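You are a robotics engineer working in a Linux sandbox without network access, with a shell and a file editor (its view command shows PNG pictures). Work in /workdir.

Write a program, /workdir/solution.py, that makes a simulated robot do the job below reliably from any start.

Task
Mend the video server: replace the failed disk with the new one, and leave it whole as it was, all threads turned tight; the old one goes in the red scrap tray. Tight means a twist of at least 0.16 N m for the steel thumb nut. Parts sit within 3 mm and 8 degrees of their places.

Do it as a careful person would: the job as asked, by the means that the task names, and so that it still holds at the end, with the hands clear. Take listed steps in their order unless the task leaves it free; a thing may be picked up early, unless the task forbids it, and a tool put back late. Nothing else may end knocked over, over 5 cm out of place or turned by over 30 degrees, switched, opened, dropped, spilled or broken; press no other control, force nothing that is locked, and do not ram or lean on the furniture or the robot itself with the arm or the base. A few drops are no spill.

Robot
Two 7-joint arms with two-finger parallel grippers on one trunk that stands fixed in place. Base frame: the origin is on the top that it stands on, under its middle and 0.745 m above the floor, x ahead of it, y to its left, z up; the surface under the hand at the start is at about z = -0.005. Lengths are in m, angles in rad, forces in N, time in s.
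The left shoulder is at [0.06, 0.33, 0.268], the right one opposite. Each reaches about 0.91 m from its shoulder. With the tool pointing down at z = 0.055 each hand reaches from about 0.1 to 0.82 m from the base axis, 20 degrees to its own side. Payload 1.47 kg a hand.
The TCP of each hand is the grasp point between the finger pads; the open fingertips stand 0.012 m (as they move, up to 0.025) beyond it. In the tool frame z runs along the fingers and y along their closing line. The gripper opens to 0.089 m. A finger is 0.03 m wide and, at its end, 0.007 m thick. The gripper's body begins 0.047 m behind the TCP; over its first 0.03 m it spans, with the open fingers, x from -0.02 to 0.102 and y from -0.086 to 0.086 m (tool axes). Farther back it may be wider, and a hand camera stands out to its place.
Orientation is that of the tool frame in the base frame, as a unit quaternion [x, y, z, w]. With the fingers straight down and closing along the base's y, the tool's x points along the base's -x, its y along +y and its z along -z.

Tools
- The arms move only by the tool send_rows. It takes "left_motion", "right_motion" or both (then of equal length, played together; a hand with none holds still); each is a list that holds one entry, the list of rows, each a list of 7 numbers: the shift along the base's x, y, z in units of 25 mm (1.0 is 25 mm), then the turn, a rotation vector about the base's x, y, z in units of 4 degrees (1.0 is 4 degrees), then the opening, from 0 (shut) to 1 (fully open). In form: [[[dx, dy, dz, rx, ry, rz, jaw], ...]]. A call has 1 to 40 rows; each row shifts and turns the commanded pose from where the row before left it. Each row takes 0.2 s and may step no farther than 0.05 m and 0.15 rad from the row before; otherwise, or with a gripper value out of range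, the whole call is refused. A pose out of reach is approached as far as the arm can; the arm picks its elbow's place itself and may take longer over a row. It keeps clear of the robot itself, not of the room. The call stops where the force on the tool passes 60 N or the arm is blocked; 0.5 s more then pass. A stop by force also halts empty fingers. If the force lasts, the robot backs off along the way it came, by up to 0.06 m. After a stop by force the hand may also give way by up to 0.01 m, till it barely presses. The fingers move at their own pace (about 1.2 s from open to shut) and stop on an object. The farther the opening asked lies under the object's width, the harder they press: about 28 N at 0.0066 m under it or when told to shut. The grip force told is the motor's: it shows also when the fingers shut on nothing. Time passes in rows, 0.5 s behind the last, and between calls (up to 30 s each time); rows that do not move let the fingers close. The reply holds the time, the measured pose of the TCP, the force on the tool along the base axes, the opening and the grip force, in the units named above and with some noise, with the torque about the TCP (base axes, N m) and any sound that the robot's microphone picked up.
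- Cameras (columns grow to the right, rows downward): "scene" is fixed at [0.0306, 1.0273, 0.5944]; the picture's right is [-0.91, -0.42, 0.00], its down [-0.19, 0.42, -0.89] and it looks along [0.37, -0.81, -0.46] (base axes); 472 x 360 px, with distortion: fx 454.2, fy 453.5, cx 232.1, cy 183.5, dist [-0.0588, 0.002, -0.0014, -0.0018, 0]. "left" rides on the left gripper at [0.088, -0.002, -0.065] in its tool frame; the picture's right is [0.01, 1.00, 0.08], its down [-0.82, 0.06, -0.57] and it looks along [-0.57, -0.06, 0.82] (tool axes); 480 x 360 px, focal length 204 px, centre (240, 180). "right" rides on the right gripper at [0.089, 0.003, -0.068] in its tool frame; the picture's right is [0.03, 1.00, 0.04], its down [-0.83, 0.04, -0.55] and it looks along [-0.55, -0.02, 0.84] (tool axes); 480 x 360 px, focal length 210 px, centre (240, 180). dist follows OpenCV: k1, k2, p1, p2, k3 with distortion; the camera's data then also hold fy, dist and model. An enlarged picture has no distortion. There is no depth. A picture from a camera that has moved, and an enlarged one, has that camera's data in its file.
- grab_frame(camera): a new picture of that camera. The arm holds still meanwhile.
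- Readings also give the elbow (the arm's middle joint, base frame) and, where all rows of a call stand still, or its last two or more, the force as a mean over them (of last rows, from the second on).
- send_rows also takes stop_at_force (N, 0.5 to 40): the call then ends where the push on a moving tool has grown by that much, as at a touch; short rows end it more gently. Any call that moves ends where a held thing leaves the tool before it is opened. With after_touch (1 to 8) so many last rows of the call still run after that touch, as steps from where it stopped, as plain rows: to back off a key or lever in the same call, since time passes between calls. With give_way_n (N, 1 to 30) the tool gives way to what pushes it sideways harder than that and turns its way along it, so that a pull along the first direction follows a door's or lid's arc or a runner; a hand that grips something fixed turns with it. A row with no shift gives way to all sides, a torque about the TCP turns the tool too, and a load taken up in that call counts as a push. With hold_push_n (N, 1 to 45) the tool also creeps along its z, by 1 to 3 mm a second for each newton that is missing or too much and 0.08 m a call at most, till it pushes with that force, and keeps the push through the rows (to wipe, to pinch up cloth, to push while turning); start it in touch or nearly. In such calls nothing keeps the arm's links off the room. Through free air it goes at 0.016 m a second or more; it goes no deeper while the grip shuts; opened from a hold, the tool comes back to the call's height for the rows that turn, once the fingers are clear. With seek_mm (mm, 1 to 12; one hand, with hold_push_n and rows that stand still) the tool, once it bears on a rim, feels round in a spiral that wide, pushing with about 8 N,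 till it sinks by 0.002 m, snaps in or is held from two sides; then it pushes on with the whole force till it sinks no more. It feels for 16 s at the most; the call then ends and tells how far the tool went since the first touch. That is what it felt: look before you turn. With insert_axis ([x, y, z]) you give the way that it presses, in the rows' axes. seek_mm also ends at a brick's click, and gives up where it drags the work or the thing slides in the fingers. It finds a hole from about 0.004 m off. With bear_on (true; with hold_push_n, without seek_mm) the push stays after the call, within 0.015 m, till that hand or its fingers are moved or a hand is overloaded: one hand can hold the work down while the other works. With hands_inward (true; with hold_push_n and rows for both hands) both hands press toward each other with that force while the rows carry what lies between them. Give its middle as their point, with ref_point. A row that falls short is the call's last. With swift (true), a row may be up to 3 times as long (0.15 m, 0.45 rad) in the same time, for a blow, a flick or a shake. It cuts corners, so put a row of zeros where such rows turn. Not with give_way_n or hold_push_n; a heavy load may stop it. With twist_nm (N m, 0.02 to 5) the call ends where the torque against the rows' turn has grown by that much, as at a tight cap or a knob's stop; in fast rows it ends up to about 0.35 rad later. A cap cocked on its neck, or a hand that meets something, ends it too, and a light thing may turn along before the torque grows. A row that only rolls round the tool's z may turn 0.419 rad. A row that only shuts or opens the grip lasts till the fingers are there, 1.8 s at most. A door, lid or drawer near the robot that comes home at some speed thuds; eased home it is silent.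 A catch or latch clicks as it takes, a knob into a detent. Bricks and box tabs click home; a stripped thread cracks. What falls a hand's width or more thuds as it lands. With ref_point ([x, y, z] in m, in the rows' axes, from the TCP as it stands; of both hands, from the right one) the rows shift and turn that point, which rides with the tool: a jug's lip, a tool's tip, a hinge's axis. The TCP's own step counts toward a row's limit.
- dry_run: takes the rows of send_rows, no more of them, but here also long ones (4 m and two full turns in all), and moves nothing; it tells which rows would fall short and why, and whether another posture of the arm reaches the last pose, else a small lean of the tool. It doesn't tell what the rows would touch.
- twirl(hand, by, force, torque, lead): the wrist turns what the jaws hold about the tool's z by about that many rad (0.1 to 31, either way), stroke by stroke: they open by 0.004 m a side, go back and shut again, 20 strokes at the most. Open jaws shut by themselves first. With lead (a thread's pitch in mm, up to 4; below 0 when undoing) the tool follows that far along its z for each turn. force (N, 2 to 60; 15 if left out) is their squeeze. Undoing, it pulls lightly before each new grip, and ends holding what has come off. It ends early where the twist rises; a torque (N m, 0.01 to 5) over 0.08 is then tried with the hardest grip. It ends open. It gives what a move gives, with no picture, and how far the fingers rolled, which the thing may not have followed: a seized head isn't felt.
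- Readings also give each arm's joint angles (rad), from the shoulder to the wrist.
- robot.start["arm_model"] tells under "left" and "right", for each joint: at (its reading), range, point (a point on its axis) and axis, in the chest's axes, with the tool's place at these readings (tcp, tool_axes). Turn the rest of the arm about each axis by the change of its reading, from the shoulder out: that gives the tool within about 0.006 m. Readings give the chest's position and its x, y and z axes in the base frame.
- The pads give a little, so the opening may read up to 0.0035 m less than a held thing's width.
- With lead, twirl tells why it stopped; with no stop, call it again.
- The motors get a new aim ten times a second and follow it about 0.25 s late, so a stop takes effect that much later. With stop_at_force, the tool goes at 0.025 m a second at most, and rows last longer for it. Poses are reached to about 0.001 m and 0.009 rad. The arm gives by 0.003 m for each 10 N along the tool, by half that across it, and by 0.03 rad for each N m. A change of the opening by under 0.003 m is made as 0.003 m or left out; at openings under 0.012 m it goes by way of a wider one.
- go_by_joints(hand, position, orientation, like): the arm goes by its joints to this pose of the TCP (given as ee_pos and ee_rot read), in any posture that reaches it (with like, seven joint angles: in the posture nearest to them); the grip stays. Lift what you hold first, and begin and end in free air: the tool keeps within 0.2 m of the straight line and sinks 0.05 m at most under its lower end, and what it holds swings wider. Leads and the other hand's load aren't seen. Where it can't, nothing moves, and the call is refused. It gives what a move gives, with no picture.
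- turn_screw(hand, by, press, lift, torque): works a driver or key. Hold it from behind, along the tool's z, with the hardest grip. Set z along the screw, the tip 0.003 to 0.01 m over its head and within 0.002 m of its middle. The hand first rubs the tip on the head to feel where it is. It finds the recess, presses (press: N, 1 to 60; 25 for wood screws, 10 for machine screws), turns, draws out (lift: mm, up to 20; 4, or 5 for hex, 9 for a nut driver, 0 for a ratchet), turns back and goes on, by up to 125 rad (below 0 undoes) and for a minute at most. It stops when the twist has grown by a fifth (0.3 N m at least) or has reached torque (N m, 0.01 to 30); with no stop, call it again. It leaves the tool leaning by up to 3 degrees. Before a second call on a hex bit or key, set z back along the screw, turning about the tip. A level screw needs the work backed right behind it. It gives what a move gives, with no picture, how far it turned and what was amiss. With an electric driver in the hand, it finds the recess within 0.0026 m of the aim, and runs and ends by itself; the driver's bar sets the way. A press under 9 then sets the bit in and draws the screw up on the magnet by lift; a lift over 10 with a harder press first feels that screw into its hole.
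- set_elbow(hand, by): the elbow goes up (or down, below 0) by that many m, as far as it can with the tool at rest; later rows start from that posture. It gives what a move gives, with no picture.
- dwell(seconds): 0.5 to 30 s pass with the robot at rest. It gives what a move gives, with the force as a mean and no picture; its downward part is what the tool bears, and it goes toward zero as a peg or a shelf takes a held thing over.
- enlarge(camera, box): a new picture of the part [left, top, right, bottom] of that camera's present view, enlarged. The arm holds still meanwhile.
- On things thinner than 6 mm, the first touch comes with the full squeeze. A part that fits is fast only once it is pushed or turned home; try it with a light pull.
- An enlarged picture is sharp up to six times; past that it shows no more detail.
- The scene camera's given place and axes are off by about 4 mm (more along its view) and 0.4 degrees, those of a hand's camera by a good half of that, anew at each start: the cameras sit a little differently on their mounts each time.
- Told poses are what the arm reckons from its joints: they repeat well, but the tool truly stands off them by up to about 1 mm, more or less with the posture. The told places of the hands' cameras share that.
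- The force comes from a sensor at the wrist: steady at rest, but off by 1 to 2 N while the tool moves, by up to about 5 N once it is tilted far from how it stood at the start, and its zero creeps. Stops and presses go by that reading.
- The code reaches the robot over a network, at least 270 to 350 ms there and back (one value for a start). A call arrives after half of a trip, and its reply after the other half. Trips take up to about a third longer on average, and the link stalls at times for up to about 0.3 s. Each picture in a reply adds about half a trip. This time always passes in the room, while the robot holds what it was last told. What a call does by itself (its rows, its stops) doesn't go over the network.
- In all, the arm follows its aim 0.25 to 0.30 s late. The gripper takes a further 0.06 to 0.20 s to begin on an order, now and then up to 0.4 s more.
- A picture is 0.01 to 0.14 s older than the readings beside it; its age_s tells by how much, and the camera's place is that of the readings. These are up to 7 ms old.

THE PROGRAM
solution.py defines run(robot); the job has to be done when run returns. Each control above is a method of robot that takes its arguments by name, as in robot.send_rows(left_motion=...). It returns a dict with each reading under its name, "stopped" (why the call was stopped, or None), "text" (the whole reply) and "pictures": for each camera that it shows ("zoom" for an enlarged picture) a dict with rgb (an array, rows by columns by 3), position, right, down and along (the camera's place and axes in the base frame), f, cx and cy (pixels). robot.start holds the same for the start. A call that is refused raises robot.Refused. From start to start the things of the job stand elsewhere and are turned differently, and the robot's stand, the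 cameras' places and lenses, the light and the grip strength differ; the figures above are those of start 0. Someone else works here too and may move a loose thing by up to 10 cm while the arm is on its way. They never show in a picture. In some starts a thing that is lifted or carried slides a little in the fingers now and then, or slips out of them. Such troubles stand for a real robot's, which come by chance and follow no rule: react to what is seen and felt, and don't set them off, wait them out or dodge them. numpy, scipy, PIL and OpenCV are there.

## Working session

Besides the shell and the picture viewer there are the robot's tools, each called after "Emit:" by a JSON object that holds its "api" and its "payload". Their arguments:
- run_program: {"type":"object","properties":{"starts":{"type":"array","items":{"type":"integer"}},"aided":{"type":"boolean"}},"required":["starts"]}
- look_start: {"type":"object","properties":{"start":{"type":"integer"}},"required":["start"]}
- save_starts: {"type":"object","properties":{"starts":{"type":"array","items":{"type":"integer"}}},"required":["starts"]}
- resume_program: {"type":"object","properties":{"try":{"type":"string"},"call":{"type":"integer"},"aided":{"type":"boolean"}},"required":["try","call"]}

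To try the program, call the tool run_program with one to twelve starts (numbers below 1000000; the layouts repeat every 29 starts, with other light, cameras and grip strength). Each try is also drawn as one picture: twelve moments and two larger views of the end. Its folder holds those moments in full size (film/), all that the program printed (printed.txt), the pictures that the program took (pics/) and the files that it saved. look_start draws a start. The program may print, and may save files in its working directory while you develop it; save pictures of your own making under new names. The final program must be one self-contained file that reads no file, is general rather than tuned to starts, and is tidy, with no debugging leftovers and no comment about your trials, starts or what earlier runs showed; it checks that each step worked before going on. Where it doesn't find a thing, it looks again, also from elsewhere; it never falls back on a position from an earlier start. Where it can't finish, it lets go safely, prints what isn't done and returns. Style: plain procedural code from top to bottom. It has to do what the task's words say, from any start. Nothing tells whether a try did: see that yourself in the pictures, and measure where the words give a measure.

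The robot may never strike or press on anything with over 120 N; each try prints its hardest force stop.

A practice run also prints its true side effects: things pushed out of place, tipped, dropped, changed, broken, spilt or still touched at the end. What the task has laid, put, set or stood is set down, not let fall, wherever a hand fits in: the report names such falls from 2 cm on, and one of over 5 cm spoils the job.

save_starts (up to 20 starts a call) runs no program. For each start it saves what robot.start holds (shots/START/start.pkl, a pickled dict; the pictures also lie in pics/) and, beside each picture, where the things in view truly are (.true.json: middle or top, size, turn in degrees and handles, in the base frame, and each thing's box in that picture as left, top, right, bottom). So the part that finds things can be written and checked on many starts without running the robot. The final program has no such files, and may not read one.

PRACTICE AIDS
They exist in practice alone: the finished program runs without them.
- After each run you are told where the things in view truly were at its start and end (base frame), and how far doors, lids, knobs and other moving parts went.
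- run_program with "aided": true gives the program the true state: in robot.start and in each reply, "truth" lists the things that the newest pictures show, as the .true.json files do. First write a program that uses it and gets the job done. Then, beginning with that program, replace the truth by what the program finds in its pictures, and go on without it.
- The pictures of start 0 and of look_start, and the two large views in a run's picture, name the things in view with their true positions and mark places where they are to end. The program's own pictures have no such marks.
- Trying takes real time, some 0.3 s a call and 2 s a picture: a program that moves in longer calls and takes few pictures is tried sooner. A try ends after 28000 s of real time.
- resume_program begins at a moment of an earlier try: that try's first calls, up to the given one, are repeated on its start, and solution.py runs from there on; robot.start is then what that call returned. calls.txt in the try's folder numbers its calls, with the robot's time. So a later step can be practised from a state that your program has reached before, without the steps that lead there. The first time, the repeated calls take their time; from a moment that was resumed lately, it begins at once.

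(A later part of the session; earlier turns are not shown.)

```bash
cd /workdir && cat src/a_head.py src/b_geom.py src/c_vision.py
```

```text
"""Replace the failed disk of the video server.

The left hand works the two thumb nuts and the lid, the right hand swaps the disks.
Parts are found by fitting their edges to the hand cameras' pictures, levels by touch.
Every step begins by looking at how things are, so one that went wrong can be done again.
Lengths are in m, angles in degrees, forces in N. A pose is (position, rotation matrix).
"""
from functools import partial
from types import SimpleNamespace

import cv2
import numpy as np
from scipy.spatial.transform import Rotation

LEFT, RIGHT = "left", "right"
UP, UPRIGHT = np.array([0.0, 0.0, 1.0]), np.eye(3)
TRIES = 5

# Robot
SHOULDER = {LEFT: np.array([0.06, 0.33, 0.268]), RIGHT: np.array([0.06, -0.33, 0.268])}
TOOL_DOWN = np.diag([-1.0, 1.0, -1.0])
JAW_OPEN = 0.089
TIP = 0.0245            # fingertips beyond the TCP, jaws less than half open
SWING = 125.0           # of the wrist, either way from the middle of its range
SWING_LIMIT = 155.0
MOST_BACK, MOST_AHEAD = -25.0, 70.0     # pitch of a hand near the bench: toward its camera, and away from it
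TABLE = -0.005          # in the base frame, until the true level is felt
NEAREST = 0.335         # x from which a hand works freely in front of its shoulder
HAND_OUTLINE = [(x, y, 0.095) for x in (-0.11, -0.03, 0.05) for y in (-0.07, 0.0, 0.07)]
FINGER_OUTLINE = [(x, y, -0.005) for x in np.linspace(-0.015, 0.015, 5) for y in (-0.028, -0.018, 0.018, 0.028)]

# Server: x runs from its front to its back, y along its studs
LID_SIZE = (0.135, 0.212, 0.003)
HANDLE_SIZE = (0.014, 0.069, 0.021)
LID_LEVEL = 0.188       # top of the closed lid over the board
BOARD_THICK = 0.010
FREE_BEHIND = 0.21      # the bench is free this far behind the server's middle
STUD_Y = 0.094
STUD_HIGH = 0.011       # over the closed lid
BAY_Y = (0.054, 0.018, -0.018, -0.054)
DISK_SUNK = 0.0285      # top face of a seated disk under the top of the closed lid
TRAY_FLOOR, TRAY_RIM = 0.004, 0.034

# Disk: its arrow points along -x
DISK_SIZE = (0.104, 0.026, 0.147)
TAB_SIZE = (0.039, 0.012, 0.022)
ARROW = [(-0.0458, 0.0, 0.0), (-0.0312, -0.0073, 0.0), (-0.0312, 0.0073, 0.0)]
RED, BLUE = 1, -1       # the tabs of a failed and of a sound disk

# Thumb nut: a knurled wheel on a narrower collar
NUT_RADIUS, NUT_HIGH, WHEEL_HIGH = 0.0118, 0.016, 0.011
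BORE_RADIUS, COLLAR_RADIUS = 0.0033, 0.007
PITCH = 0.001
THREAD = 0.006          # travel from the start of the thread to the seat
NUT_SEATED = LID_LEVEL + NUT_HIGH
TIGHT = 0.16            # N m
NUT_TILTS = (0, 45, 90, 180)    # at which it can come to rest

# Heights of the TCP; levels count from the top of the board under the server
NUT_GRIP = 0.013        # over a nut's top
LID_GRIP = 0.029        # over the lid's top
DISK_GRIP = 0.028       # over a disk's top face
CLEAR = 0.255           # passes over the closed server
OVERLOOK = 0.365        # gives the hand's camera a wide view
HIGH = 0.39             # passes over the open server with a disk

# Freedoms of a fit, as rows of (shift, spin)
SLIDE, SHIFT, FREE = np.eye(6)[:2], np.eye(6)[:3], np.eye(6)
SLIDE_SPIN, SHIFT_SPIN = np.eye(6)[[0, 1, 5]], np.eye(6)[[0, 1, 2, 5]]


# ---------------------------------------------------------------- geometry

def unit(vectors):
    return vectors / (np.linalg.norm(vectors, axis=-1, keepdims=True) + 1e-12)


def wrap(angle, period=360.0):
    return (angle + period / 2) % period - period / 2


def turned(yaw, pitch=0.0, roll=0.0):
    return Rotation.from_euler("ZYX", [yaw, pitch, roll], degrees=True).as_matrix()


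def angles_of(turn):
    return Rotation.from_matrix(turn).as_euler("ZYX", degrees=True)


def tilt_of(turn):
    return np.degrees(np.arccos(np.clip(turn[2, 2], -1, 1)))


def heading(vector):
    return np.degrees(np.arctan2(vector[1], vector[0]))


def at_level(point, z):
    return np.array([point[0], point[1], z])


def apart(a, b):
    """Distance seen from above."""
    return np.hypot(a[0] - b[0], a[1] - b[1])


def point_of(pose, x=0.0, y=0.0, z=0.0):
    return pose[0] + pose[1] @ (x, y, z)


def clearance(points, size):
    """How far points keep from a block that reaches down from the origin; below 0 if they enter it."""
    return np.c_[np.abs(points[:, :2]) - np.array(size[:2]) / 2, points[:, 2]].max(axis=1).min()


def unless_moved(known, seen):
    """Keep a pose that was measured from close by, unless a rougher look clearly differs."""
    angle = np.degrees(Rotation.from_matrix(seen[1] @ known[1].T).magnitude())
    return seen if np.linalg.norm(seen[0] - known[0]) > 0.003 or angle > 1.5 else known


# ---------------------------------------------------------------- edge models
# A model gives, for an eye in the part's own frame, rows of (point, direction) on its visible edges.

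def line_edges(start, end, count):
    start, end = np.array(start, float), np.array(end, float)
    points = start + np.linspace(0.08, 0.92, count)[:, None] * (end - start)
    return np.hstack([points, np.tile(unit(end - start), (count, 1))])


def ring_edges(centre, radius, count, middle=0.0, span=2 * np.pi):
    angle = middle + ((np.arange(count) + 0.5) / count - 0.5) * span
    cos, sin, nil = np.cos(angle), np.sin(angle), np.zeros(count)
    return np.hstack([centre + radius * np.c_[cos, sin, nil], np.c_[-sin, cos, nil]])


def box_edges(size, top, eye, gap):
    half = np.array(size) / 2
    centre = np.array([0.0, 0.0, top - half[2]])
    parts = []
    for i, j, k in ((0, 1, 2), (1, 2, 0), (2, 0, 1)):
        for side_j in (-1, 1):
            for side_k in (-1, 1):
                seen = side_j * (eye - centre)[j] > half[j] or side_k * (eye - centre)[k] > half[k]
                if seen and size[i] > gap:
                    middle, reach = centre.copy(), np.zeros(3)
                    middle[[j, k]] += side_j * half[j], side_k * half[k]
                    reach[i] = half[i]
                    parts.append(line_edges(middle - reach, middle + reach, int(size[i] / gap) + 1))
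    return np.vstack(parts)


def flank_edges(radius, low, high, eye, count):
    side = radius * unit(np.cross(UP, eye))
    return np.vstack([line_edges(s + low * UP, s + high * UP, count) for s in (side, -side)])


def bore_edges(eye):
    return ring_edges(0.0, BORE_RADIUS, 20)


def nut_top_edges(eye):
    return np.vstack([ring_edges(0.0, NUT_RADIUS, 28), bore_edges(eye)])


def whole_nut_edges(eye):
    """About the middle of the wheel, without the edges that are seen end-on or that the nut itself hides."""
    top, foot, ray = WHEEL_HIGH / 2, WHEEL_HIGH / 2 - NUT_HIGH, unit(eye)
    parts = [ring_edges(top * UP, NUT_RADIUS, 24), ring_edges(-top * UP, NUT_RADIUS, 24),
             ring_edges(foot * UP, COLLAR_RADIUS, 16),
             flank_edges(NUT_RADIUS, 0.001 - top, top - 0.001, eye, 5),
             flank_edges(COLLAR_RADIUS, foot + 0.001, -top - 0.001, eye, 2)]
    if abs(ray[2]) > 0.3:
        parts += [ring_edges(z * UP, BORE_RADIUS, 16) for z in (top, foot)]
    edges = np.vstack(parts)
    x, y, z = (edges[:, None, :3] + np.arange(0.001, 0.025, 0.001)[:, None] * ray).transpose(2, 0, 1)
    inside = (np.hypot(x, y) < 0.98 * np.where(z > -top, NUT_RADIUS, COLLAR_RADIUS)) & (foot < z) & (z < top)
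    return edges[~inside.any(axis=1) & (np.abs(edges[:, 3:] @ ray) < 0.88)]


def far_nut_edges(eye):
    """From afar a nut is a round spot, however it lies."""
    facing = turned(heading(eye), np.degrees(np.arccos(unit(eye)[2])))
    return (ring_edges(0.0, NUT_RADIUS, 20).reshape(-1, 3) @ facing.T).reshape(-1, 6)


def stud_edges(eye):
    toward = np.arctan2(eye[1], eye[0])
    return np.vstack([ring_edges(0.0, 0.0019, 10),
                      flank_edges(0.003, -0.010, -0.002, eye, 8),
                      ring_edges(-0.0015 * UP, 0.003, 8, toward + np.pi, np.pi)])


def lid_edges(eye):
    parts = [box_edges(LID_SIZE[:2] + (0.0,), 0.0, eye, 0.012), box_edges(HANDLE_SIZE, HANDLE_SIZE[2], eye, 0.008)]
    return np.vstack(parts + [ring_edges(np.array([0.0, y, 0.0]), 0.0041, 12) for y in (STUD_Y, -STUD_Y)])


def closed_server_edges(eye):
    parts = [box_edges(LID_SIZE[:2] + (0.0,), 0.0, eye, 0.012), box_edges(HANDLE_SIZE, HANDLE_SIZE[2], eye, 0.012)]
    return np.vstack(parts + [ring_edges(np.array([0.0, y, NUT_HIGH]), NUT_RADIUS, 10) for y in (STUD_Y, -STUD_Y)])


def arrow_edges(eye):
    return np.vstack([line_edges(ARROW[i - 1], ARROW[i], 8) for i in range(3)])


def disk_top_edges(eye):
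    return np.vstack([box_edges(DISK_SIZE[:2] + (0.0,), 0.0, eye, 0.008),
                      box_edges(TAB_SIZE, TAB_SIZE[2], eye, 0.008), arrow_edges(eye)])


def held_disk_edges(eye):
    edges = np.vstack([box_edges(DISK_SIZE, 0.0, eye, 0.002), box_edges(TAB_SIZE, TAB_SIZE[2], eye, 0.004)])
    upright = np.abs(edges[:, 5]) > 0.5
    return edges[(np.sign(eye[0]) * edges[:, 0] > 0.019) & (~upright | (np.arange(len(edges)) % 4 == 0))]


def open_server_edges(eye, bays):
    disks = [disk_top_edges(eye - (0, y, -DISK_SUNK)) + (0, y, -DISK_SUNK, 0, 0, 0) for y in bays]
    return np.vstack([box_edges(LID_SIZE[:2] + (0.0,), -LID_SIZE[2], eye, 0.008)] + [disk[::2] for disk in disks])


def make_part(name, model, radius, period, least, freedoms):
    """A part is sought at all turns within its period, and counts as seen from the least support on."""
    return SimpleNamespace(name=name, model=model, radius=radius, period=period, least=least, freedoms=freedoms)


def open_server_part(bays):
    return make_part("server", partial(open_server_edges, bays=bays), 0.125, 180, 0.53, SLIDE_SPIN)


CLOSED_SERVER = make_part("server", closed_server_edges, 0.125, 180, 0.48, SLIDE_SPIN)
OPEN_SERVER = open_server_part(BAY_Y)
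SEATED_LID = make_part("server", lid_edges, 0.125, 180, 0.48, SLIDE_SPIN)
LOOSE_LID = make_part("lid", lid_edges, 0.125, 180, 0.5, FREE)
HELD_LID = make_part("lid", lid_edges, 0.125, 180, 0.4, FREE)
DISK = make_part("disk", disk_top_edges, 0.055, 360, 0.47, SLIDE_SPIN)
HELD_DISK = make_part("disk", held_disk_edges, 0.09, 180, 0.55, FREE)
NUT = make_part("nut", nut_top_edges, NUT_RADIUS, 0, 0.5, SHIFT)
HELD_NUT = make_part("nut", bore_edges, 0.006, 0, 0.6, SLIDE)
STUD = make_part("stud", stud_edges, 0.008, 0, 0.5, SLIDE)


# ---------------------------------------------------------------- pictures

def camera_axes(cam):
    return np.array([cam["right"], cam["down"], cam["along"]])


def project(cam, points):
    local = (points - cam["position"]) @ camera_axes(cam).T
    return local[..., :2] / np.maximum(local[..., 2:], 1e-3) * cam["f"] + (cam["cx"], cam["cy"])


def edge_field(cam, blur):
    """Per pixel: the doubled direction of the colour gradient as (cos, sin), and its strength."""
    fields = cam.setdefault("fields", {})
    if blur not in fields:
        smooth = cv2.GaussianBlur(16 * np.sqrt(cam["rgb"].astype(np.float32) + 8), (0, 0), blur)
        gx = cv2.Sobel(smooth, cv2.CV_32F, 1, 0, scale=blur / 8)
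        gy = cv2.Sobel(smooth, cv2.CV_32F, 0, 1, scale=blur / 8)
        xx, yy, xy = (gx * gx).mean(2), (gy * gy).mean(2), (gx * gy).mean(2)
        power = xx + yy + 1e-6
        fields[blur] = np.dstack([(xx - yy) / power, 2 * xy / power, np.sqrt(power)])
    return fields[blur]


def edge_response(field, u, v, du, dv):
    """How well the picture's edges at (u, v) run along (du, dv), from -1 to 1, and how strong they are."""
    got = cv2.remap(field, (u - 0.5).astype(np.float32), (v - 0.5).astype(np.float32), cv2.INTER_LINEAR)
    agree = ((dv * dv - du * du) * got[..., 0] - 2 * du * dv * got[..., 1]) / (du * du + dv * dv + 1e-9)
    return agree, got[..., 2]


def edge_scores(cam, model, spots, turn, blur):
    """The support, from -1 to 1, for the model standing at each of the spots."""
    edges = model((cam["position"] - spots.mean(0)) @ turn)
    axes = camera_axes(cam)
    points = (axes @ turn @ edges[:, :3].T).astype(np.float32)
    along = (axes @ turn @ edges[:, 3:].T).astype(np.float32)
    origins = ((spots - cam["position"]) @ axes.T).astype(np.float32)
    scores = []
    for part in np.array_split(origins, len(origins) // 1000 + 1):
        depth = np.maximum(part[:, 2:] + points[2], 1e-3)
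        x, y = (part[:, :1] + points[0]) / depth, (part[:, 1:2] + points[1]) / depth
        agree, strength = edge_response(edge_field(cam, blur), x * cam["f"] + cam["cx"], y * cam["f"] + cam["cy"],
                                        along[0] - x * along[2], along[1] - y * along[2])
        scores.append((agree * strength / (strength + 2.0)).mean(1))
    return np.concatenate(scores)


def drawn(cam, model, pose):
    """A model's edge points as arms from its origin, with their places and directions in the picture."""
    position, turn = pose
    edges = model((cam["position"] - position) @ turn)
    arms = edges[:, :3] @ turn.T
    at = project(cam, position + arms)
    return arms, at, unit(project(cam, position + arms + 1e-4 * edges[:, 3:] @ turn.T) - at)


def weakest_support(cam, model, pose):
    """The support along the direction that has least of it; a straight edge alone gives none."""
    _, at, along = drawn(cam, model, pose)
    agree, strength = edge_response(edge_field(cam, 1.0), at[:, :1], at[:, 1:], along[:, :1], along[:, 1:])
    angles = np.radians(np.arange(0, 180, 15))
    shares = (along @ [np.cos(angles), np.sin(angles)]) ** 2
    return ((shares * agree * strength / (strength + 1.0)).sum(0) / shares.sum(0)).min()


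def refine(cam, model, pose, freedoms, span):
    """Pull the model onto the edges within about span pixels. Gives the pose and its support."""
    position, turn = pose
    taps = np.linspace(-2.5, 2.5, 31)
    window = np.exp(-taps ** 2 / 2)
    for width in np.geomspace(max(span, 1.2), 1.2, 10):
        arms, at, along = drawn(cam, model, (position, turn))
        normal = np.c_[-along[:, 1], along[:, 0]]
        agree, strength = edge_response(edge_field(cam, 1.0), at[:, :1] + normal[:, :1] * taps * width,
                                        at[:, 1:] + normal[:, 1:] * taps * width, along[:, :1], along[:, 1:])
        mass = window * (strength * np.clip(agree, 0, 1) ** 2) ** 2
        contrast = np.sqrt(mass.sum(1) / window.sum())
        weight = contrast / (contrast + 2.0)
        slopes = [((project(cam, position + arms + 1e-5 * (f[:3] + np.cross(f[3:], arms))) - at) * normal).sum(1)
                  for f in freedoms]
        rows = 1e5 * np.array(slopes) * weight
        gaps = weight * width * (mass @ taps) / (mass.sum(1) + 1e-6)
        change = np.linalg.solve(rows @ rows.T + 0.25 * np.eye(len(freedoms)), rows @ gaps) @ freedoms
        position, turn = position + change[:3], Rotation.from_rotvec(change[3:]).as_matrix() @ turn
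    return (position, turn), edge_scores(cam, model, position[None], turn, 1.0)[0]


def match(cam, model, centre, reach, spacing, turns, freedoms, keep=4):
    """Search a level square about centre. Gives the refined best places as (pose, support), best first."""
    grid = np.arange(-round(reach / spacing), round(reach / spacing) + 1) * spacing
    spots = centre + np.array([(x, y, 0.0) for x in grid for y in grid])
    pixels = cam["f"] * spacing / np.linalg.norm(centre - cam["position"])
    blur = float(np.clip(round(0.6 * pixels), 1, 5))
    scores = np.array([edge_scores(cam, model, spots, turn, blur) for turn in turns])
    found = []
    for _ in range(keep):
        which, where = np.unravel_index(np.argmax(scores), scores.shape)
        found.append(refine(cam, model, (spots[where], turns[which]), freedoms, 1.5 * blur))
        scores[max(which - 3, 0):which + 4, np.linalg.norm(spots - spots[where], axis=1) < 3.5 * spacing] = -1
    return sorted(found, key=lambda item: -item[1])
```

```bash
cd /workdir && cat src/d_arm.py src/e_find.py
```

```text
# ---------------------------------------------------------------- arms
# An arm's turn is that of its hand: x away from the camera, y the closing line, z toward the wrist.
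# Its aim (commanded) and its place (measured) are (x, y, z, yaw, pitch, roll).
# A thing that it holds keeps, as its spot, where the TCP had it last.

class Trouble(Exception):
    """A step did not work."""


def make_arm(robot, name):
    arm = SimpleNamespace(robot=robot, name=name, side=1 if name == LEFT else -1, jaw=JAW_OPEN, holds=None,
                          board=TABLE + BOARD_THICK, camera_fix=np.zeros(3))
    read(arm, robot.start)
    arm.aim = arm.place.copy()
    cam = robot.start["pictures"][name]
    arm.mount = dict(cam, position=(cam["position"] - arm.board * UP - arm.position) @ arm.turn,
                     **{axis: cam[axis] @ arm.turn for axis in ("right", "down", "along")})
    return arm


def read(arm, reply):
    arm.position = reply[arm.name + "_ee_pos"] - arm.board * UP
    arm.turn = Rotation.from_quat(reply[arm.name + "_ee_rot"]).as_matrix() @ TOOL_DOWN
    arm.place = np.r_[arm.position, angles_of(arm.turn)]
    yaw = yaw_for(arm, arm.position, arm.side * np.degrees(reply[arm.name + "_joint angles"][6]))
    arm.place[3] = yaw + wrap(arm.place[3] - yaw)
    arm.force = np.array(reply[arm.name + "_wrist_force"])
    arm.width = reply[arm.name + "_grip_width"]
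    arm.stopped, arm.text = reply["stopped"], reply["text"]


def yaw_for(arm, spot, wrist):
    """The hand's yaw at a spot with the wrist so far from the middle of its range."""
    return heading(spot - SHOULDER[arm.name]) + 180 + wrist


def wrist_angle(arm, spot, yaw):
    return wrap(yaw - yaw_for(arm, spot, 0))


def easy_yaw(arm, spot, yaw):
    return yaw_for(arm, spot, np.clip(wrist_angle(arm, spot, yaw), -SWING, SWING))


def step(jaw, shift=(0, 0, 0), yaw=0):
    return [*shift, yaw, 0, 0, jaw]


def play(arm, steps, **options):
    """Run steps of 0.2 s, each a change of the aim and an opening of the jaws."""
    steps = np.array(steps, float)
    aims = np.cumsum(np.vstack([arm.aim, steps[:, :6]]), axis=0)
    turns = Rotation.from_euler("ZYX", aims[:, 3:], degrees=True)
    spins = (turns[1:] * turns[:-1].inv()).as_rotvec(degrees=True)
    rows = np.c_[np.diff(aims[:, :3].round(4), axis=0) / 0.025, spins / 4, steps[:, 6] / JAW_OPEN]
    for part in np.array_split(rows, np.ceil(len(rows) / 40)):
        read(arm, arm.robot.send_rows(**{arm.name + "_motion": [part.tolist()]}, **options))
        if arm.stopped:
            break
    cut_short = steps[:, :6].any(axis=0) & bool(arm.stopped)
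    arm.aim, arm.jaw = np.where(cut_short, arm.place, aims[-1]), steps[-1, 6]
    if arm.holds:
        arm.holds.spot = arm.position
        if arm.width < 0.005 or "left the tool" in arm.text:
            lost, arm.holds = arm.holds, None
            raise Trouble(f"the {lost.name} slipped out of the fingers")


def move(arm, position, angles=None, jaw=None, speed=0.2):
    """Go straight to a pose through free air, turning the way that the wrist's range allows."""
    goal = np.r_[position, arm.aim[3:] if angles is None else angles]
    if angles is not None:
        goal[3] = yaw_for(arm, position, wrist_angle(arm, position, goal[3]))
    stride, before = 0.2 * (min(speed, 0.12) if arm.holds else speed), arm.force
    for _ in range(3):
        change = goal - arm.aim
        count = int(max(np.linalg.norm(change[:3]) / stride, np.abs(change[3:]).sum() / 8)) + 1
        play(arm, [[*change / count, arm.jaw if jaw is None else jaw]] * count)
        error = arm.place - arm.aim
        astray = np.abs(error) > (0.0015, 0.0015, 0.0015, 1.5, 1.5, 1.5)
        arm.aim += np.where(astray, error, 0.2 * error * (1, 1, 1, 1, 0, 0))
        if not (astray.any() or arm.stopped):
            return
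        if arm.stopped or np.linalg.norm(arm.force - before) > 10:
            break
    raise Trouble(f"the {arm.name} hand did not get where it was sent")


def set_jaw(arm, jaw):
    play(arm, [step(jaw)])


def rise(arm, level):
    if level > arm.aim[2] + 0.002:
        move(arm, at_level(arm.aim, level), speed=0.15)


def lower(arm, level, beyond=0.0, force=5.0):
    """Go down to a level, and slowly at most so far beyond it. Tells whether the hand met something."""
    way = max(arm.aim[2] - level + beyond, 0.001)
    slow = min(way, beyond + 0.004)
    steps = []
    for length, most in ((way - slow, 0.02), (slow, 0.0015)):
        count = int(np.ceil(length / most))
        steps += [step(arm.jaw, -length / count * UP) for _ in range(count)]
    play(arm, steps, stop_at_force=force)
    return bool(arm.stopped)


def travel(arm, position, yaw, jaw=None, lean=(0, 0)):
    """Go to a spot, over the top of the server if it is not close by, and feel the way down to it."""
    if apart(position, arm.position) > 0.03 or abs(wrap(yaw - arm.aim[3])) > 20:
        rise(arm, CLEAR)
    level = min(arm.aim[2], CLEAR)
    sinks = position[2] < level - 0.003
    move(arm, at_level(position, level) if sinks else position, (yaw, *lean), jaw)
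    if jaw is not None and abs(arm.width - jaw) > 0.002:
        set_jaw(arm, jaw)
    if sinks and lower(arm, position[2]):
        raise Trouble(f"the {arm.name} hand met something on its way down")


def land(arm, level, doubt, force=4.0):
    """Go down until the hand or its load bears lightly. Tells whether the TCP is then within doubt of the level."""
    if not lower(arm, level + doubt, 2 * doubt + 0.0005 * force + 0.003, force):
        return False
    play(arm, [step(arm.jaw, -0.0015 * UP)])
    return abs(arm.position[2] - level) < doubt


def feel_level(arm, spot, yaw, doubt):
    """Touch a surface with the shut fingers. Gives its true level."""
    above = spot + (TIP + doubt + 0.008) * UP
    travel(arm, above, yaw, 0)
    if not land(arm, spot[2] + TIP, doubt, force=3.0):
        raise Trouble("the fingers did not feel a surface where it should be")
    felt = arm.position[2] - TIP
    rise(arm, felt + 0.045)
    return felt


def grasp(arm, thing, spot, yaw, lean=(0, 0), slack=0.002):
    travel(arm, spot, yaw, thing.opening, lean)
    arm.tare, arm.taken_at = arm.force, arm.aim.copy()
    set_jaw(arm, 0)
    if abs(arm.width - thing.width) > slack:
        set_jaw(arm, thing.opening)
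        raise Trouble(f"the fingers did not close on the {thing.name}")
    arm.holds = thing


def let_go(arm):
    thing, arm.holds = arm.holds, None
    set_jaw(arm, thing.opening)


def set_down(arm, spot, yaw, lean=(0, 0)):
    travel(arm, at_level(spot, max(arm.aim[2], CLEAR)), yaw, lean=lean)
    if not land(arm, spot[2], 0.013):
        raise Trouble(f"the {arm.holds.name} did not come to stand where it should")
    let_go(arm)


def lifts_free(arm, height, force):
    count = round(height / 0.0015)
    play(arm, [step(0, height / count * UP)] * count, stop_at_force=force)
    return not arm.stopped


def sideways_ease(arm):
    """The shift that takes most of the sideways push off the hand."""
    return 0.0002 * at_level(arm.force - arm.tare, 0)


def load_on(arm):
    return abs(arm.force[2] - arm.tare[2])


def strain(arm, way, limit, sound):
    """Pull (way 1) or push (way -1) straight, harder and harder. Tells whether the thing gave before the limit."""
    start = arm.position[2]
    for _ in range(16):
        play(arm, [step(0, sideways_ease(arm) + way * 0.003 * UP)])
        moved = abs(arm.position[2] - start) > 0.008
        gave = sound in arm.text or (moved and load_on(arm) < 17)
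        if gave or moved or load_on(arm) > limit:
            break
    if way < 0 or not gave:
        play(arm, [step(0, (arm.position - arm.aim[:3]) / 3)] * 3)
    return gave


def bring(arm, held, goal):
    """Move the hand so that the thing now at the pose held comes to the pose goal."""
    swing = goal[1] @ held[1].T
    move(arm, goal[0] + swing @ (arm.position - held[0]), angles_of(swing @ arm.turn), speed=0.05)


def back_off(arm):
    """Put what the hand holds back where it was taken, and lift the hand clear."""
    if arm.holds and apart(arm.position, arm.taken_at) > 0.01:
        rise(arm, arm.holds.carried_at)
        move(arm, at_level(arm.taken_at, arm.aim[2]), arm.taken_at[3:])
    if arm.holds:
        lower(arm, arm.taken_at[2], force=8.0)
        let_go(arm)
    rise(arm, CLEAR)


def picture(arm, centre=None, radius=np.inf):
    """A picture from the hand's camera, enlarged to the ball about centre if that is given."""
    size = np.array(arm.mount["rgb"].shape[1::-1])
    local = np.zeros(3) if centre is None else (centre - arm.position) @ arm.turn - arm.camera_fix
    depth = max((local - arm.mount["position"]) @ arm.mount["along"], 1e-3)
    share = max(2 * arm.mount["f"] * radius / depth / size[1], 1 / 6)
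    if share < 0.9:
        half = share * size / 2
        middle = np.clip(project(arm.mount, local), half, size - half)
        box = [int(round(value)) for value in (*(middle - half), *(middle + half))]
        cam = arm.robot.enlarge(camera=arm.name, box=box)["pictures"]["zoom"]
    else:
        cam = arm.robot.grab_frame(camera=arm.name)["pictures"][arm.name]
    # The hand settles a little after a move; the camera's place tells where it is now.
    arm.turn = camera_axes(cam).T @ camera_axes(arm.mount)
    arm.position = cam["position"] - arm.board * UP - arm.turn @ arm.mount["position"]
    return dict(cam, position=cam["position"] + arm.turn @ arm.camera_fix - arm.board * UP)


# ---------------------------------------------------------------- finding things

def candidates(cam, part, guess, reach, swing, freedoms):
    """Where a picture shows the part within reach and swing of the guess, as (pose, support), best first."""
    spacing = min(3.5 * np.linalg.norm(guess[0] - cam["position"]) / cam["f"], part.radius / 7)
    turn_step = 1.3 * np.degrees(spacing / part.radius)
    count = round(min(swing, part.period / 2) / turn_step)
    turns = [turned(turn_step * i) @ guess[1] for i in range(-count, count + 1)]
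    return [(pose, support) for pose, support in match(cam, part.model, guess[0], reach, spacing, turns, freedoms)
            if support > part.least and abs(pose[0][2] - guess[0][2]) < 0.03 and tilt_of(pose[1]) < 25]


def sight(arm, part, guess, reach=0.012, swing=6):
    """The part's pose near the guess as seen from where the hand is, or None."""
    found = candidates(picture(arm, guess[0], part.radius + reach), part, guess, reach, swing, part.freedoms)
    return found[0][0] if found else None


def must_sight(arm, part, guess, **options):
    pose = sight(arm, part, guess, **options)
    if pose is None:
        raise Trouble(f"the {part.name} is not to be seen where it should be")
    return pose


def views(arm, around):
    """Pictures of the place about a spot, from one vantage after another, each with the spot it is aimed at."""
    for shift, yaw in (((0, 0, 0), 0), ((0, 0, 0), 180), ((0, 0.12, 0), 0), ((0, -0.12, 0), 0), ((0.1, 0, 0), 180)):
        spot = np.array([np.clip(around[0], NEAREST, NEAREST + 0.1), around[1], OVERLOOK]) + shift
        travel(arm, spot, easy_yaw(arm, spot, yaw), JAW_OPEN)
        yield picture(arm), spot


def survey(arm, part, around, levels, reach=0.18, suits=lambda cam, pose: True):
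    """Look round a spot for a part that rests at one of the levels. Gives its rough pose."""
    freedoms = FREE if part.freedoms is FREE else SHIFT_SPIN
    for cam, centre in views(arm, around):
        found = [(support, level, pose) for level in levels
                 for pose, support in candidates(cam, part, (at_level(centre, level), UPRIGHT), reach, 180, freedoms)
                 if suits(cam, pose)]
        if found:
            _, level, pose = max(found, key=lambda item: item[0])
            return pose if freedoms is FREE else (at_level(pose[0], level), pose[1])
    raise Trouble(f"the {part.name} was not found")


def find(arm, part, guess, view, around=None, levels=(LID_LEVEL,)):
    """Measure a large part from close above, the hand turned by view against it. Look round if it has gone."""
    for _ in range(3):
        yaw = easy_yaw(arm, guess[0], angles_of(guess[1])[0] + view)
        spot = at_level(point_of((guess[0], turned(yaw)), -0.03), max(guess[0][2] + 0.1, CLEAR))
        travel(arm, spot, yaw, JAW_OPEN)
        pose = sight(arm, part, guess, reach=0.02)
        if pose is not None:
            return pose
        guess = survey(arm, part, guess[0] if around is None else around, levels)
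    raise Trouble(f"the {part.name} was not found")


def colour_at(cam, points):
    pixels = (project(cam, points) - 0.5).astype(np.float32)
    return cv2.remap(cam["rgb"], pixels[..., 0], pixels[..., 1], cv2.INTER_LINEAR).astype(float)


def tab_colour(cam, disk):
    """Between BLUE and RED."""
    points = [[point_of(disk, x, y, TAB_SIZE[2]) for x in np.linspace(-0.014, 0.014, 9)] for y in (-0.002, 0, 0.002)]
    red, _, blue = np.median(colour_at(cam, np.array(points)), axis=(0, 1))
    return (red - blue) / (max(red, blue) + 10)


def tray_in(cam, centre, reach):
    """The pose of the red tray within reach of centre, its x along the long side, or None."""
    spacing = 0.003
    grid = np.arange(-reach, reach, spacing)
    offsets = np.dstack([*np.meshgrid(grid, grid), np.zeros((len(grid), len(grid)))])
    red, green, blue = colour_at(cam, at_level(centre, TRAY_RIM) + offsets).transpose(2, 0, 1)
    mask = (red > 1.6 * np.maximum(green, blue) + 10) & (np.linalg.norm(offsets, axis=2) < reach)
    mask = cv2.morphologyEx(mask.astype(np.uint8), cv2.MORPH_OPEN, np.ones((3, 3)))
    _, labels = cv2.connectedComponents(cv2.dilate(mask, np.ones((9, 9))))
    sizes = np.bincount(labels[mask > 0], minlength=1)
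    if sizes.max() * spacing ** 2 < 0.008:
        return None
    corners = cv2.boxPoints(cv2.minAreaRect(offsets[(labels == sizes.argmax()) & (mask > 0)][:, :2].astype(np.float32)))
    short, long = sorted((corners[1] - corners[0], corners[2] - corners[1]), key=np.linalg.norm)
    if not (0.09 < np.linalg.norm(short) < 0.21 and 0.15 < np.linalg.norm(long) < 0.31):
        return None
    return at_level(centre[:2] + corners.mean(0), TRAY_FLOOR), turned(wrap(heading(long), 180))


def find_tray(arm, around):
    for _ in range(3):
        tray = next(filter(None, (tray_in(cam, centre, 0.32) for cam, centre in views(arm, around))), None)
        if tray is None:
            break
        if apart(tray[0], around) < 0.04:
            return tray
        around = tray[0]
    raise Trouble("the red tray was not found")


def find_standing_disk(arm, scene, disk):
    """The rough pose of a disk that stands outside the server."""
    def suits(cam, pose):
        return apart(pose[0], scene.server[0]) > 0.09 and disk.colour * tab_colour(cam, pose) > 0.15

    return survey(arm, DISK, disk.spot, [DISK_SIZE[2]], 0.11, suits)


def sight_loose_nut(arm, spot, freedoms):
    """The likeliest pose of the wheel of a nut near a spot, however it lies, and its support."""
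    cam = picture(arm, spot, 0.04)
    found = []
    for tilt in NUT_TILTS:
        turns = [turned(yaw, tilt) for yaw in range(0, 360, 15 if tilt % 180 else 360)]
        found += match(cam, whole_nut_edges, spot, 0.018, 0.0012, turns, freedoms)
    return max(((pose, weakest_support(cam, whole_nut_edges, pose)) for pose, _ in found), key=lambda item: item[1])


def spot_loose_nut(arm, scene, nut, cam):
    """Enlarge the round spots that a wide view shows on the bench and on the lid. Gives the nut's pose or None."""
    taken = [other.spot for other in scene.nuts if other is not nut]
    taken += [point_of(scene.server, y=y) for y in (STUD_Y, -STUD_Y)]

    def possible(spot):
        offset = spot - scene.server[0]
        over_lid = all(np.abs(offset @ scene.server[1])[:2] < np.array(LID_SIZE[:2]) / 2)
        return (over_lid == (spot[2] > LID_LEVEL) and offset[0] < FREE_BEHIND
                and all(apart(spot, other) > 0.012 for other in taken))

    spots = (match(cam, far_nut_edges, at_level(nut.spot, 0.008), 0.35, 0.005, [UPRIGHT], SLIDE, keep=20)
             + match(cam, far_nut_edges, scene.server[0] + 0.01 * UP, 0.11, 0.003, [UPRIGHT], SLIDE))
    best, most = None, 0.42
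    for (spot, _), roundness in sorted(spots, key=lambda item: 3 * apart(item[0][0], nut.spot) - item[1]):
        if most < 0.55 and roundness > 0.25 and possible(spot):
            pose, support = sight_loose_nut(arm, spot, SLIDE_SPIN)
            if support > most and possible(pose[0]):
                best, most = pose, support
    return best


def hover(arm, spot, wrist, ahead):
    yaw = yaw_for(arm, spot, wrist)
    travel(arm, at_level(point_of((spot, turned(yaw)), ahead), CLEAR), yaw, 0.05)


def line_of_sight(arm, seen):
    """Gives (across, value) such that across @ point = value on the line from the hand's camera to a pose."""
    ray = unit(seen[0] - arm.position - arm.turn @ (arm.mount["position"] + arm.camera_fix))
    across = np.eye(3) - np.outer(ray, ray)
    return across, across @ seen[0]


def solve(equations, tolerance):
    rows, values = np.vstack([row for row, _ in equations]), np.hstack([value for _, value in equations])
    solved = np.linalg.lstsq(rows, values, rcond=None)[0]
    if np.abs(rows @ solved - values).max() > tolerance:
        raise Trouble("the views of the nut do not agree")
    return solved


def calibrate(arm, scene):
    """Learn how the hand's camera truly sits from several views of one nut, and the true levels by touch."""
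    scene.server = survey(arm, CLOSED_SERVER, scene.server[0], [LID_LEVEL])
    top = point_of(scene.server, 0, arm.side * STUD_Y, NUT_HIGH)
    lines, equations = [], []
    for wrist, ahead in ((SWING, 0), (0, 0), (-SWING, 0.06), (-SWING, 0)):
        hover(arm, top, -arm.side * wrist, ahead)
        across, value = line_of_sight(arm, must_sight(arm, NUT, (top, UPRIGHT), reach=0.024))
        lines.append((across, value))
        equations.append((np.hstack([across, -across @ arm.turn]), value))
    felt = feel_level(arm, solve(lines, 0.012), arm.aim[3], 0.012)
    top, camera_fix = np.split(solve(equations + [(np.eye(6)[2], felt)], 0.001), 2)
    beside = point_of((top, scene.server[1]), 0.03, -arm.side * 0.035, -NUT_HIGH)
    error = feel_level(arm, beside, arm.aim[3], THREAD) - LID_LEVEL
    arm.camera_fix += camera_fix
    arm.board += error
    for levels in (arm.position, arm.place, arm.aim):
        levels[2] -= error
```

```bash
cd /workdir && cat src/f_task.py
```

```text
# ---------------------------------------------------------------- nuts

def beside_server(scene, x, y, z):
    """A spot on the free part of the board, to the left of the server."""
    return np.array([max(scene.server[0][0], NEAREST) + x, scene.server[0][1] + y, z])


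def over_stud(scene, nut, height):
    return point_of(scene.server, 0, nut.side * STUD_Y, height)


def nut_on_stud(arm, scene, nut, wrist):
    """The top of the nut if it is on its stud, else None."""
    guess = over_stud(scene, nut, NUT_HIGH + THREAD / 2)
    lines = []
    for ahead in (0.06, 0):
        hover(arm, guess, wrist, ahead)
        seen = sight(arm, NUT, (guess, UPRIGHT))
        if seen is None:
            return None
        lines.append(line_of_sight(arm, seen))
    top = solve(lines, 0.001)
    return top if apart(top, guess) < 0.007 else None


def stroke(arm, way, **options):
    """Take a new grip on the nut and turn it through the wrist's range: way 1 undoes it, -1 does it up."""
    back = yaw_for(arm, arm.position, -way * SWING) - arm.aim[3]
    steps = []
    if abs(back) > 10:
        count = int(abs(back) / 23) + 1
        steps = [step(0.034), step(0.034, sideways_ease(arm))] + [step(0.034, yaw=back / count)] * count + [step(0)]
    part = way * 2 * SWING / 11
    play(arm, steps + [step(0, part * PITCH / 360 * UP, part)] * 11, **options)


def strokes_for(travel_along_stud):
    return travel_along_stud / PITCH * 360 / (2 * SWING)


def unscrew_nut(arm, nut, top):
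    grasp(arm, nut, top + NUT_GRIP * UP, arm.aim[3])
    needed = int(strokes_for(NUT_SEATED + THREAD - top[2]))
    for count in range(1, needed + 6):
        stroke(arm, 1)
        level = arm.aim[2]
        if count >= needed:
            if lifts_free(arm, 0.012, 4.0):
                return
            play(arm, [step(0, (level - arm.aim[2]) * UP)])
    raise Trouble(f"the {nut.name} does not come off")


def angles_at_nut(arm, scene, nut, pose, blocked=()):
    """The yaw and pitch at which the hand has room at a loose nut; by choice with its top toward the camera."""
    blocks = [(scene.server[0] - 0.01 * UP, LID_SIZE), (scene.server[0] + HANDLE_SIZE[2] * UP, HANDLE_SIZE)]
    blocks += [(over_stud(scene, other, STUD_HIGH), [2 * BORE_RADIUS] * 3) for other in scene.nuts]
    blocks += [(other.spot, [2 * NUT_RADIUS] * 3) for other in scene.nuts if other is not nut]

    def merit(angles):
        points = pose[0] + (HAND_OUTLINE + FINGER_OUTLINE) @ turned(*angles).T
        room = min(clearance((points - top) @ scene.server[1], size) for top, size in blocks)
        behind = scene.server[0][0] + FREE_BEHIND - points[:, 0].max()
        tried = sum(abs(wrap(angles[0] - yaw)) < 40 for yaw in blocked)
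        return min(room, behind, 0.008) - 0.0002 * abs(angles[1]) - 0.02 * tried

    yaws = list(angles_of(scene.server[1])[0] + 270 - np.arange(0, 360, 15))
    if 20 < tilt_of(pose[1]) < 160:
        yaws = [heading(-pose[1][:, 2]), heading(pose[1][:, 2])] + yaws
    return max(((yaw, pitch) for yaw in yaws for pitch in (0, MOST_BACK)
                if abs(wrist_angle(arm, pose[0], yaw)) < SWING_LIMIT), key=merit)


def reach_loose_nut(arm, scene, nut):
    """Find the nut and bring the open fingers close over it. Gives its pose as seen from there."""
    blocked = []
    for cam, _ in views(arm, nut.spot):
        pose = spot_loose_nut(arm, scene, nut, cam)
        if pose is None:
            continue
        yaw, pitch = angles_at_nut(arm, scene, nut, pose, blocked)
        spot = point_of((pose[0], turned(yaw, pitch)), z=TIP)
        travel(arm, at_level(spot, CLEAR), yaw, 0.05, (pitch, 0))
        if lower(arm, spot[2] + 0.03, force=3.0):
            blocked.append(yaw)
            continue
        pose, support = sight_loose_nut(arm, pose[0], SHIFT_SPIN)
        if support > 0.4:
            return pose
    raise Trouble(f"the {nut.name} was not found within reach")


def pick_up_nut(arm, scene, nut):
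    """Grip a loose nut upright. One that lies badly is first taken to the free board and tipped up in stages."""
    for _ in range(6):
        wheel, turn = reach_loose_nut(arm, scene, nut)
        upright, yaw, lean = tilt_of(turn) < 20, arm.aim[3], (arm.aim[4], 0)
        spot = point_of((wheel, arm.turn), 0 if upright else -0.005, 0, TIP - WHEEL_HIGH)
        travel(arm, at_level(spot, arm.aim[2]), yaw, nut.opening, lean)
        ready = land(arm, spot[2], 0.004, force=3.0) and upright and tilt_of(arm.turn) < 10
        lift = NUT_HIGH + NUT_GRIP - TIP if ready else 0.002
        grasp(arm, nut, at_level(spot, arm.position[2] + lift), yaw, lean, 0.002 if ready else 0.009)
        if not lifts_free(arm, 0.009, 4.0):
            raise Trouble(f"the {nut.name} is not loose")
        if ready:
            return
        ahead, _, up = turn[:, 2] @ arm.turn
        pitch = np.clip(20 + wrap(heading((up, -ahead)) - 20), MOST_BACK, MOST_AHEAD)
        travel(arm, beside_server(scene, 0, 0.3, CLEAR), 90)
        set_down(arm, at_level(arm.aim, TIP), 90, (pitch, 0))
        rise(arm, CLEAR)
        move(arm, arm.aim[:3], (arm.aim[3], 0, 0))
    raise Trouble(f"the {nut.name} could not be stood upright")


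def take_nut_off(arm, scene, nut):
    scene.server = find(arm, SEATED_LID, scene.server, 90)
    top = nut_on_stud(arm, scene, nut, -SWING)
    if top is None:
        pick_up_nut(arm, scene, nut)
    else:
        unscrew_nut(arm, nut, top)
    rest = beside_server(scene, 0.03 * nut.side, 0.195, NUT_HIGH + NUT_GRIP)
    set_down(arm, rest, angles_at_nut(arm, scene, nut, (rest, UPRIGHT))[0])


def set_nut_on_stud(arm, scene, nut):
    pick_up_nut(arm, scene, nut)
    held = must_sight(arm, HELD_NUT, (arm.position - NUT_GRIP * UP, UPRIGHT), reach=0.005)
    in_hand = (held[0] - arm.position) @ arm.turn
    stud = over_stud(scene, nut, STUD_HIGH)
    travel(arm, at_level(stud, CLEAR), yaw_for(arm, stud, SWING))
    stud = must_sight(arm, STUD, (stud, UPRIGHT), reach=0.006)[0]
    held = sight(arm, HELD_NUT, (arm.position + arm.turn @ in_hand, UPRIGHT), reach=0.005)
    if held is None or apart(held[0], arm.position + arm.turn @ in_hand) > 0.001:
        set_down(arm, point_of(scene.server, 0.035, 0.06 * nut.side, NUT_HIGH + NUT_GRIP), arm.aim[3])
        raise Trouble(f"the {nut.name} slid in the fingers")
    bring(arm, held, (stud + (NUT_HIGH + 0.004) * UP, UPRIGHT))
    for force in (3.0, 4.0, 5.0, 5.0):
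        if land(arm, NUT_SEATED + THREAD + NUT_GRIP, 0.002, force):
            let_go(arm)
            return
        play(arm, [step(0, sideways_ease(arm))])
    raise Trouble(f"the {nut.name} did not go onto its stud")


def screw_nut_tight(arm, nut, top):
    """Tells whether the nut took well over the twist asked for. A grip that slips on it is asked for less."""
    grasp(arm, nut, top + NUT_GRIP * UP, arm.aim[3])
    for _ in range(int(strokes_for(min(top[2] - NUT_SEATED, THREAD)) - 0.5)):
        stroke(arm, -1, twist_nm=1.5 * TIGHT)
        if arm.stopped:
            break
    arm.holds = None
    for margin in (1.9, 1.6, 1.4, 1.2):
        read(arm, arm.robot.twirl(hand=arm.name, by=15.0, force=25.0, torque=margin * TIGHT, lead=1000 * PITCH))
        arm.aim[:4] = arm.place[:4]
        tight = "rose to the torque" in arm.text
        if tight:
            break
    set_jaw(arm, 0.04)
    rise(arm, CLEAR)
    return tight


def put_nut_on(arm, scene, nut):
    scene.server = find(arm, SEATED_LID, scene.server, 270)
    top = nut_on_stud(arm, scene, nut, SWING)
    if top is None:
        set_nut_on_stud(arm, scene, nut)
        top = nut_on_stud(arm, scene, nut, SWING)
    if top is None:
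        raise Trouble(f"the {nut.name} did not stay on its stud")
    tight = screw_nut_tight(arm, nut, top)
    if feel_level(arm, at_level(top, NUT_SEATED), arm.aim[3], 0.012) > NUT_SEATED + 0.0015:
        take_nut_off(arm, scene, nut)
        raise Trouble(f"the {nut.name} did not run down to the lid")
    if not tight:
        raise Trouble(f"the {nut.name} did not get tight")


# ---------------------------------------------------------------- lid

def pick_up_lid(arm, scene, guess):
    pose = find(arm, LOOSE_LID, guess, 90, scene.lid.spot, (LID_SIZE[2], LID_LEVEL + STUD_HIGH / 2))
    yaw, *lean = angles_of(pose[1] @ turned(90))
    grasp(arm, scene.lid, point_of(pose, 0, -0.01, LID_GRIP), yaw, lean if tilt_of(pose[1]) > 2.5 else (0, 0))
    if not lifts_free(arm, 0.015, 10.0):
        raise Trouble("the lid is stuck")


def take_lid_off(arm, scene):
    pick_up_lid(arm, scene, scene.server)
    leftmost = max(nut.spot[1] for nut in scene.nuts) - scene.server[0][1]
    set_down(arm, beside_server(scene, 0, max(leftmost + 0.13, 0.28), LID_SIZE[2] + LID_GRIP), 90)


def put_lid_on(arm, scene):
    if apart(scene.lid.spot, scene.server[0]) < LID_SIZE[1]:
        take_lid_off(arm, scene)
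    scene.server = find(arm, OPEN_SERVER, scene.server, 90)
    yaw = angles_of(scene.server[1])[0] + 90
    studs = []
    for nut in scene.nuts:
        stud = over_stud(scene, nut, STUD_HIGH)
        travel(arm, at_level(stud, CLEAR), yaw, 0.06)
        studs.append(must_sight(arm, STUD, (stud, UPRIGHT), reach=0.008)[0])
    scene.server = at_level(np.mean(studs, axis=0), LID_LEVEL), turned(heading(studs[0] - studs[1]) - 90)
    pick_up_lid(arm, scene, (at_level(scene.lid.spot + (0, 0.01, 0), LID_SIZE[2]), UPRIGHT))
    travel(arm, at_level(point_of(scene.server, 0, -0.01), CLEAR), yaw)
    held = must_sight(arm, HELD_LID, (at_level(scene.server[0], CLEAR - LID_GRIP), scene.server[1]), reach=0.03)
    bring(arm, held, (scene.server[0] + 0.02 * UP, scene.server[1]))
    landed = land(arm, arm.aim[2] - 0.02, 0.004, force=7.0)
    if not landed and must_sight(arm, HELD_LID, scene.server)[0][2] > LID_LEVEL + 0.003:
        raise Trouble("the lid did not go over the studs")
    let_go(arm)


# ---------------------------------------------------------------- disks

def bay_pose(server, y, way=0):
    return point_of(server, 0, y, -DISK_SUNK), server[1] @ turned(way)


def feel_tab(arm, pose, yaw):
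    """The level of a disk's top face."""
    return feel_level(arm, point_of(pose, z=TAB_SIZE[2]), yaw, 0.012) - TAB_SIZE[2]


def grip_way(arm, *poses):
    """Which of the two ways round, 0 or 180, leaves the wrist most room at all of these poses."""
    return min((0, 180), key=lambda way: max(abs(wrist_angle(arm, spot, angles_of(turn)[0] + way))
                                             for spot, turn in poses))


def grasp_standing_disk(arm, scene, disk, goal):
    """Gives the way round in which the hand holds it."""
    spot, turn = find_standing_disk(arm, scene, disk)
    yaw = easy_yaw(arm, spot, 270 + wrap(angles_of(turn)[0], 180))
    level = feel_tab(arm, (spot, turn), yaw)
    travel(arm, at_level(spot, CLEAR), yaw, JAW_OPEN)
    pose = must_sight(arm, DISK, (at_level(spot, level), turn), swing=180)
    way = grip_way(arm, pose, goal)
    grasp(arm, disk, pose[0] + DISK_GRIP * UP, angles_of(pose[1])[0] + way)
    return way


def grasp_disk_in_bay(arm, scene, disk, way):
    pose = bay_pose(scene.server, *scene.bay)
    yaw = angles_of(pose[1])[0] + way
    level = feel_tab(arm, pose, yaw)
    scene.seat_level = min(scene.seat_level, level)
    grasp(arm, disk, at_level(pose[0], level + DISK_GRIP), yaw)


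def look_into_server(arm, scene):
    """Measure the open server, leaving out the bay that is worked on. Gives a picture of the bays."""
    bays = [y for y in BAY_Y if scene.bay is None or y != scene.bay[0]]
    scene.server = find(arm, open_server_part(bays), scene.server, 270)
    return picture(arm, bay_pose(scene.server, 0)[0], 0.08)


def find_failed_disk(arm, scene):
    cam = look_into_server(arm, scene)
    colour, y = max((RED * tab_colour(cam, bay_pose(scene.server, y)), y) for y in BAY_Y)
    if colour < 0.15:
        raise Trouble("no disk is marked as failed")
    scene.bay = y, max((0, 180), key=lambda way: refine(cam, arrow_edges, bay_pose(scene.server, y, way), SLIDE, 4)[1])
    scene.new.spot = point_of(scene.server, y=-0.2)


def scrap_failed_disk(arm, scene):
    tray = find_tray(arm, point_of(scene.server, y=-0.32))
    cam = look_into_server(arm, scene)
    bay = bay_pose(scene.server, *scene.bay)
    if RED * tab_colour(cam, bay) > 0.15:
        way = grip_way(arm, bay, tray)
        grasp_disk_in_bay(arm, scene, scene.failed, way)
        if not strain(arm, 1, 52.0, "pop"):
            raise Trouble("the failed disk is stuck")
    else:
        way = grasp_standing_disk(arm, scene, scene.failed, tray)
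    rise(arm, HIGH)
    set_down(arm, point_of(tray, z=DISK_SIZE[2] + DISK_GRIP), angles_of(tray[1])[0] + way)
    rise(arm, CLEAR)
    if apart(find_tray(arm, tray[0])[0], scene.failed.spot) > 0.05:
        raise Trouble("the failed disk is not in the tray")


def insert_new_disk(arm, scene):
    bay = bay_pose(scene.server, *scene.bay)
    way = grasp_standing_disk(arm, scene, scene.new, bay)
    rise(arm, HIGH)
    travel(arm, at_level(bay[0], HIGH), angles_of(bay[1])[0] + way)
    in_view = open_server_part([y for y in BAY_Y if abs(y - scene.bay[0]) > 0.05])
    scene.server = unless_moved(scene.server, must_sight(arm, in_view, scene.server))
    bay = bay_pose(scene.server, *scene.bay)
    seen = must_sight(arm, HELD_DISK, (arm.position - DISK_GRIP * UP, bay[1]), reach=0.008, swing=0)
    held = unless_moved((arm.position - DISK_GRIP * UP, arm.turn @ turned(way)), seen)
    bring(arm, held, (bay[0] + (DISK_SIZE[2] + 0.03) * UP, bay[1]))
    level = arm.aim[2] - DISK_SIZE[2] - 0.03
    for _ in range(4):
        if land(arm, level, 0.009, force=12.0):
            return
        play(arm, [step(0, 2 * sideways_ease(arm) + 0.012 * UP)])
    raise Trouble("the new disk did not go into its bay")


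def fit_new_disk(arm, scene):
    look_into_server(arm, scene)
    bay = bay_pose(scene.server, *scene.bay)
    if apart(scene.new.spot, bay[0]) > 0.02:
        insert_new_disk(arm, scene)
    else:
        grasp_disk_in_bay(arm, scene, scene.new, grip_way(arm, bay))
    snapped = strain(arm, -1, 48.0, "snap")
    let_go(arm)
    rise(arm, CLEAR - 0.025)
    proud = feel_tab(arm, bay_pose(scene.server, *scene.bay), arm.aim[3]) - scene.seat_level
    if proud > (0.001 if snapped else 0.0006):
        raise Trouble("the new disk is not home")


# ---------------------------------------------------------------- the job

def duck(arm):
    move(arm, at_level(arm.position, min(arm.position[2], OVERLOOK)))


def park(arm):
    spot = np.array([0.32, 0.07 + arm.side * 0.41, 0.33])
    travel(arm, spot, easy_yaw(arm, spot, -90 * arm.side))


def make_scene():
    """What is known of the things; until they are seen they are sought straight ahead."""
    ahead = np.array([NEAREST, 0.05, LID_LEVEL])
    nut = partial(SimpleNamespace, spot=np.zeros(3), width=2 * NUT_RADIUS, opening=0.036, carried_at=CLEAR)
    disk = partial(SimpleNamespace, spot=ahead, width=TAB_SIZE[1], opening=0.022, carried_at=HIGH)
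    return SimpleNamespace(
        server=(ahead, UPRIGHT), bay=None, seat_level=np.inf,
        nuts=(nut(name="left nut", side=1), nut(name="right nut", side=-1)),
        lid=SimpleNamespace(name="lid", spot=ahead, width=HANDLE_SIZE[0], opening=0.036, carried_at=CLEAR),
        failed=disk(name="failed disk", colour=RED), new=disk(name="new disk", colour=BLUE))


def attempt(name, action, arm, *things):
    for _ in range(TRIES):
        try:
            back_off(arm)
            action(arm, *things)
            return True
        except (Trouble, arm.robot.Refused) as trouble:
            print(f"{name}: {trouble}")
    return False


def run(robot):
    left, right, scene = make_arm(robot, LEFT), make_arm(robot, RIGHT), make_scene()
    left_nut, right_nut = scene.nuts
    steps = [
        ("lowering the left hand", duck, left),
        ("parking the left hand", park, left),
        ("lowering the right hand", duck, right),
        ("gauging the right hand", calibrate, right, scene),
        ("parking the right hand", park, right),
        ("gauging the left hand", calibrate, left, scene),
        ("taking off the left nut", take_nut_off, left, scene, left_nut),
        ("taking off the right nut", take_nut_off, left, scene, right_nut),
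        ("taking off the lid", take_lid_off, left, scene),
        ("parking the left hand", park, left),
        ("finding the failed disk", find_failed_disk, right, scene),
        ("scrapping the failed disk", scrap_failed_disk, right, scene),
        ("fitting the new disk", fit_new_disk, right, scene),
        ("parking the right hand", park, right),
        ("putting on the lid", put_lid_on, left, scene),
        ("screwing on the right nut", put_nut_on, left, scene, right_nut),
        ("screwing on the left nut", put_nut_on, left, scene, left_nut),
    ]
    while steps and attempt(*steps[0]):
        steps.pop(0)
    for arm in (left, right):
        attempt(f"parking the {arm.name} hand", park, arm)
    print("Not done: " + ", ".join(name for name, *_ in steps) if steps else "The server is mended.")
```

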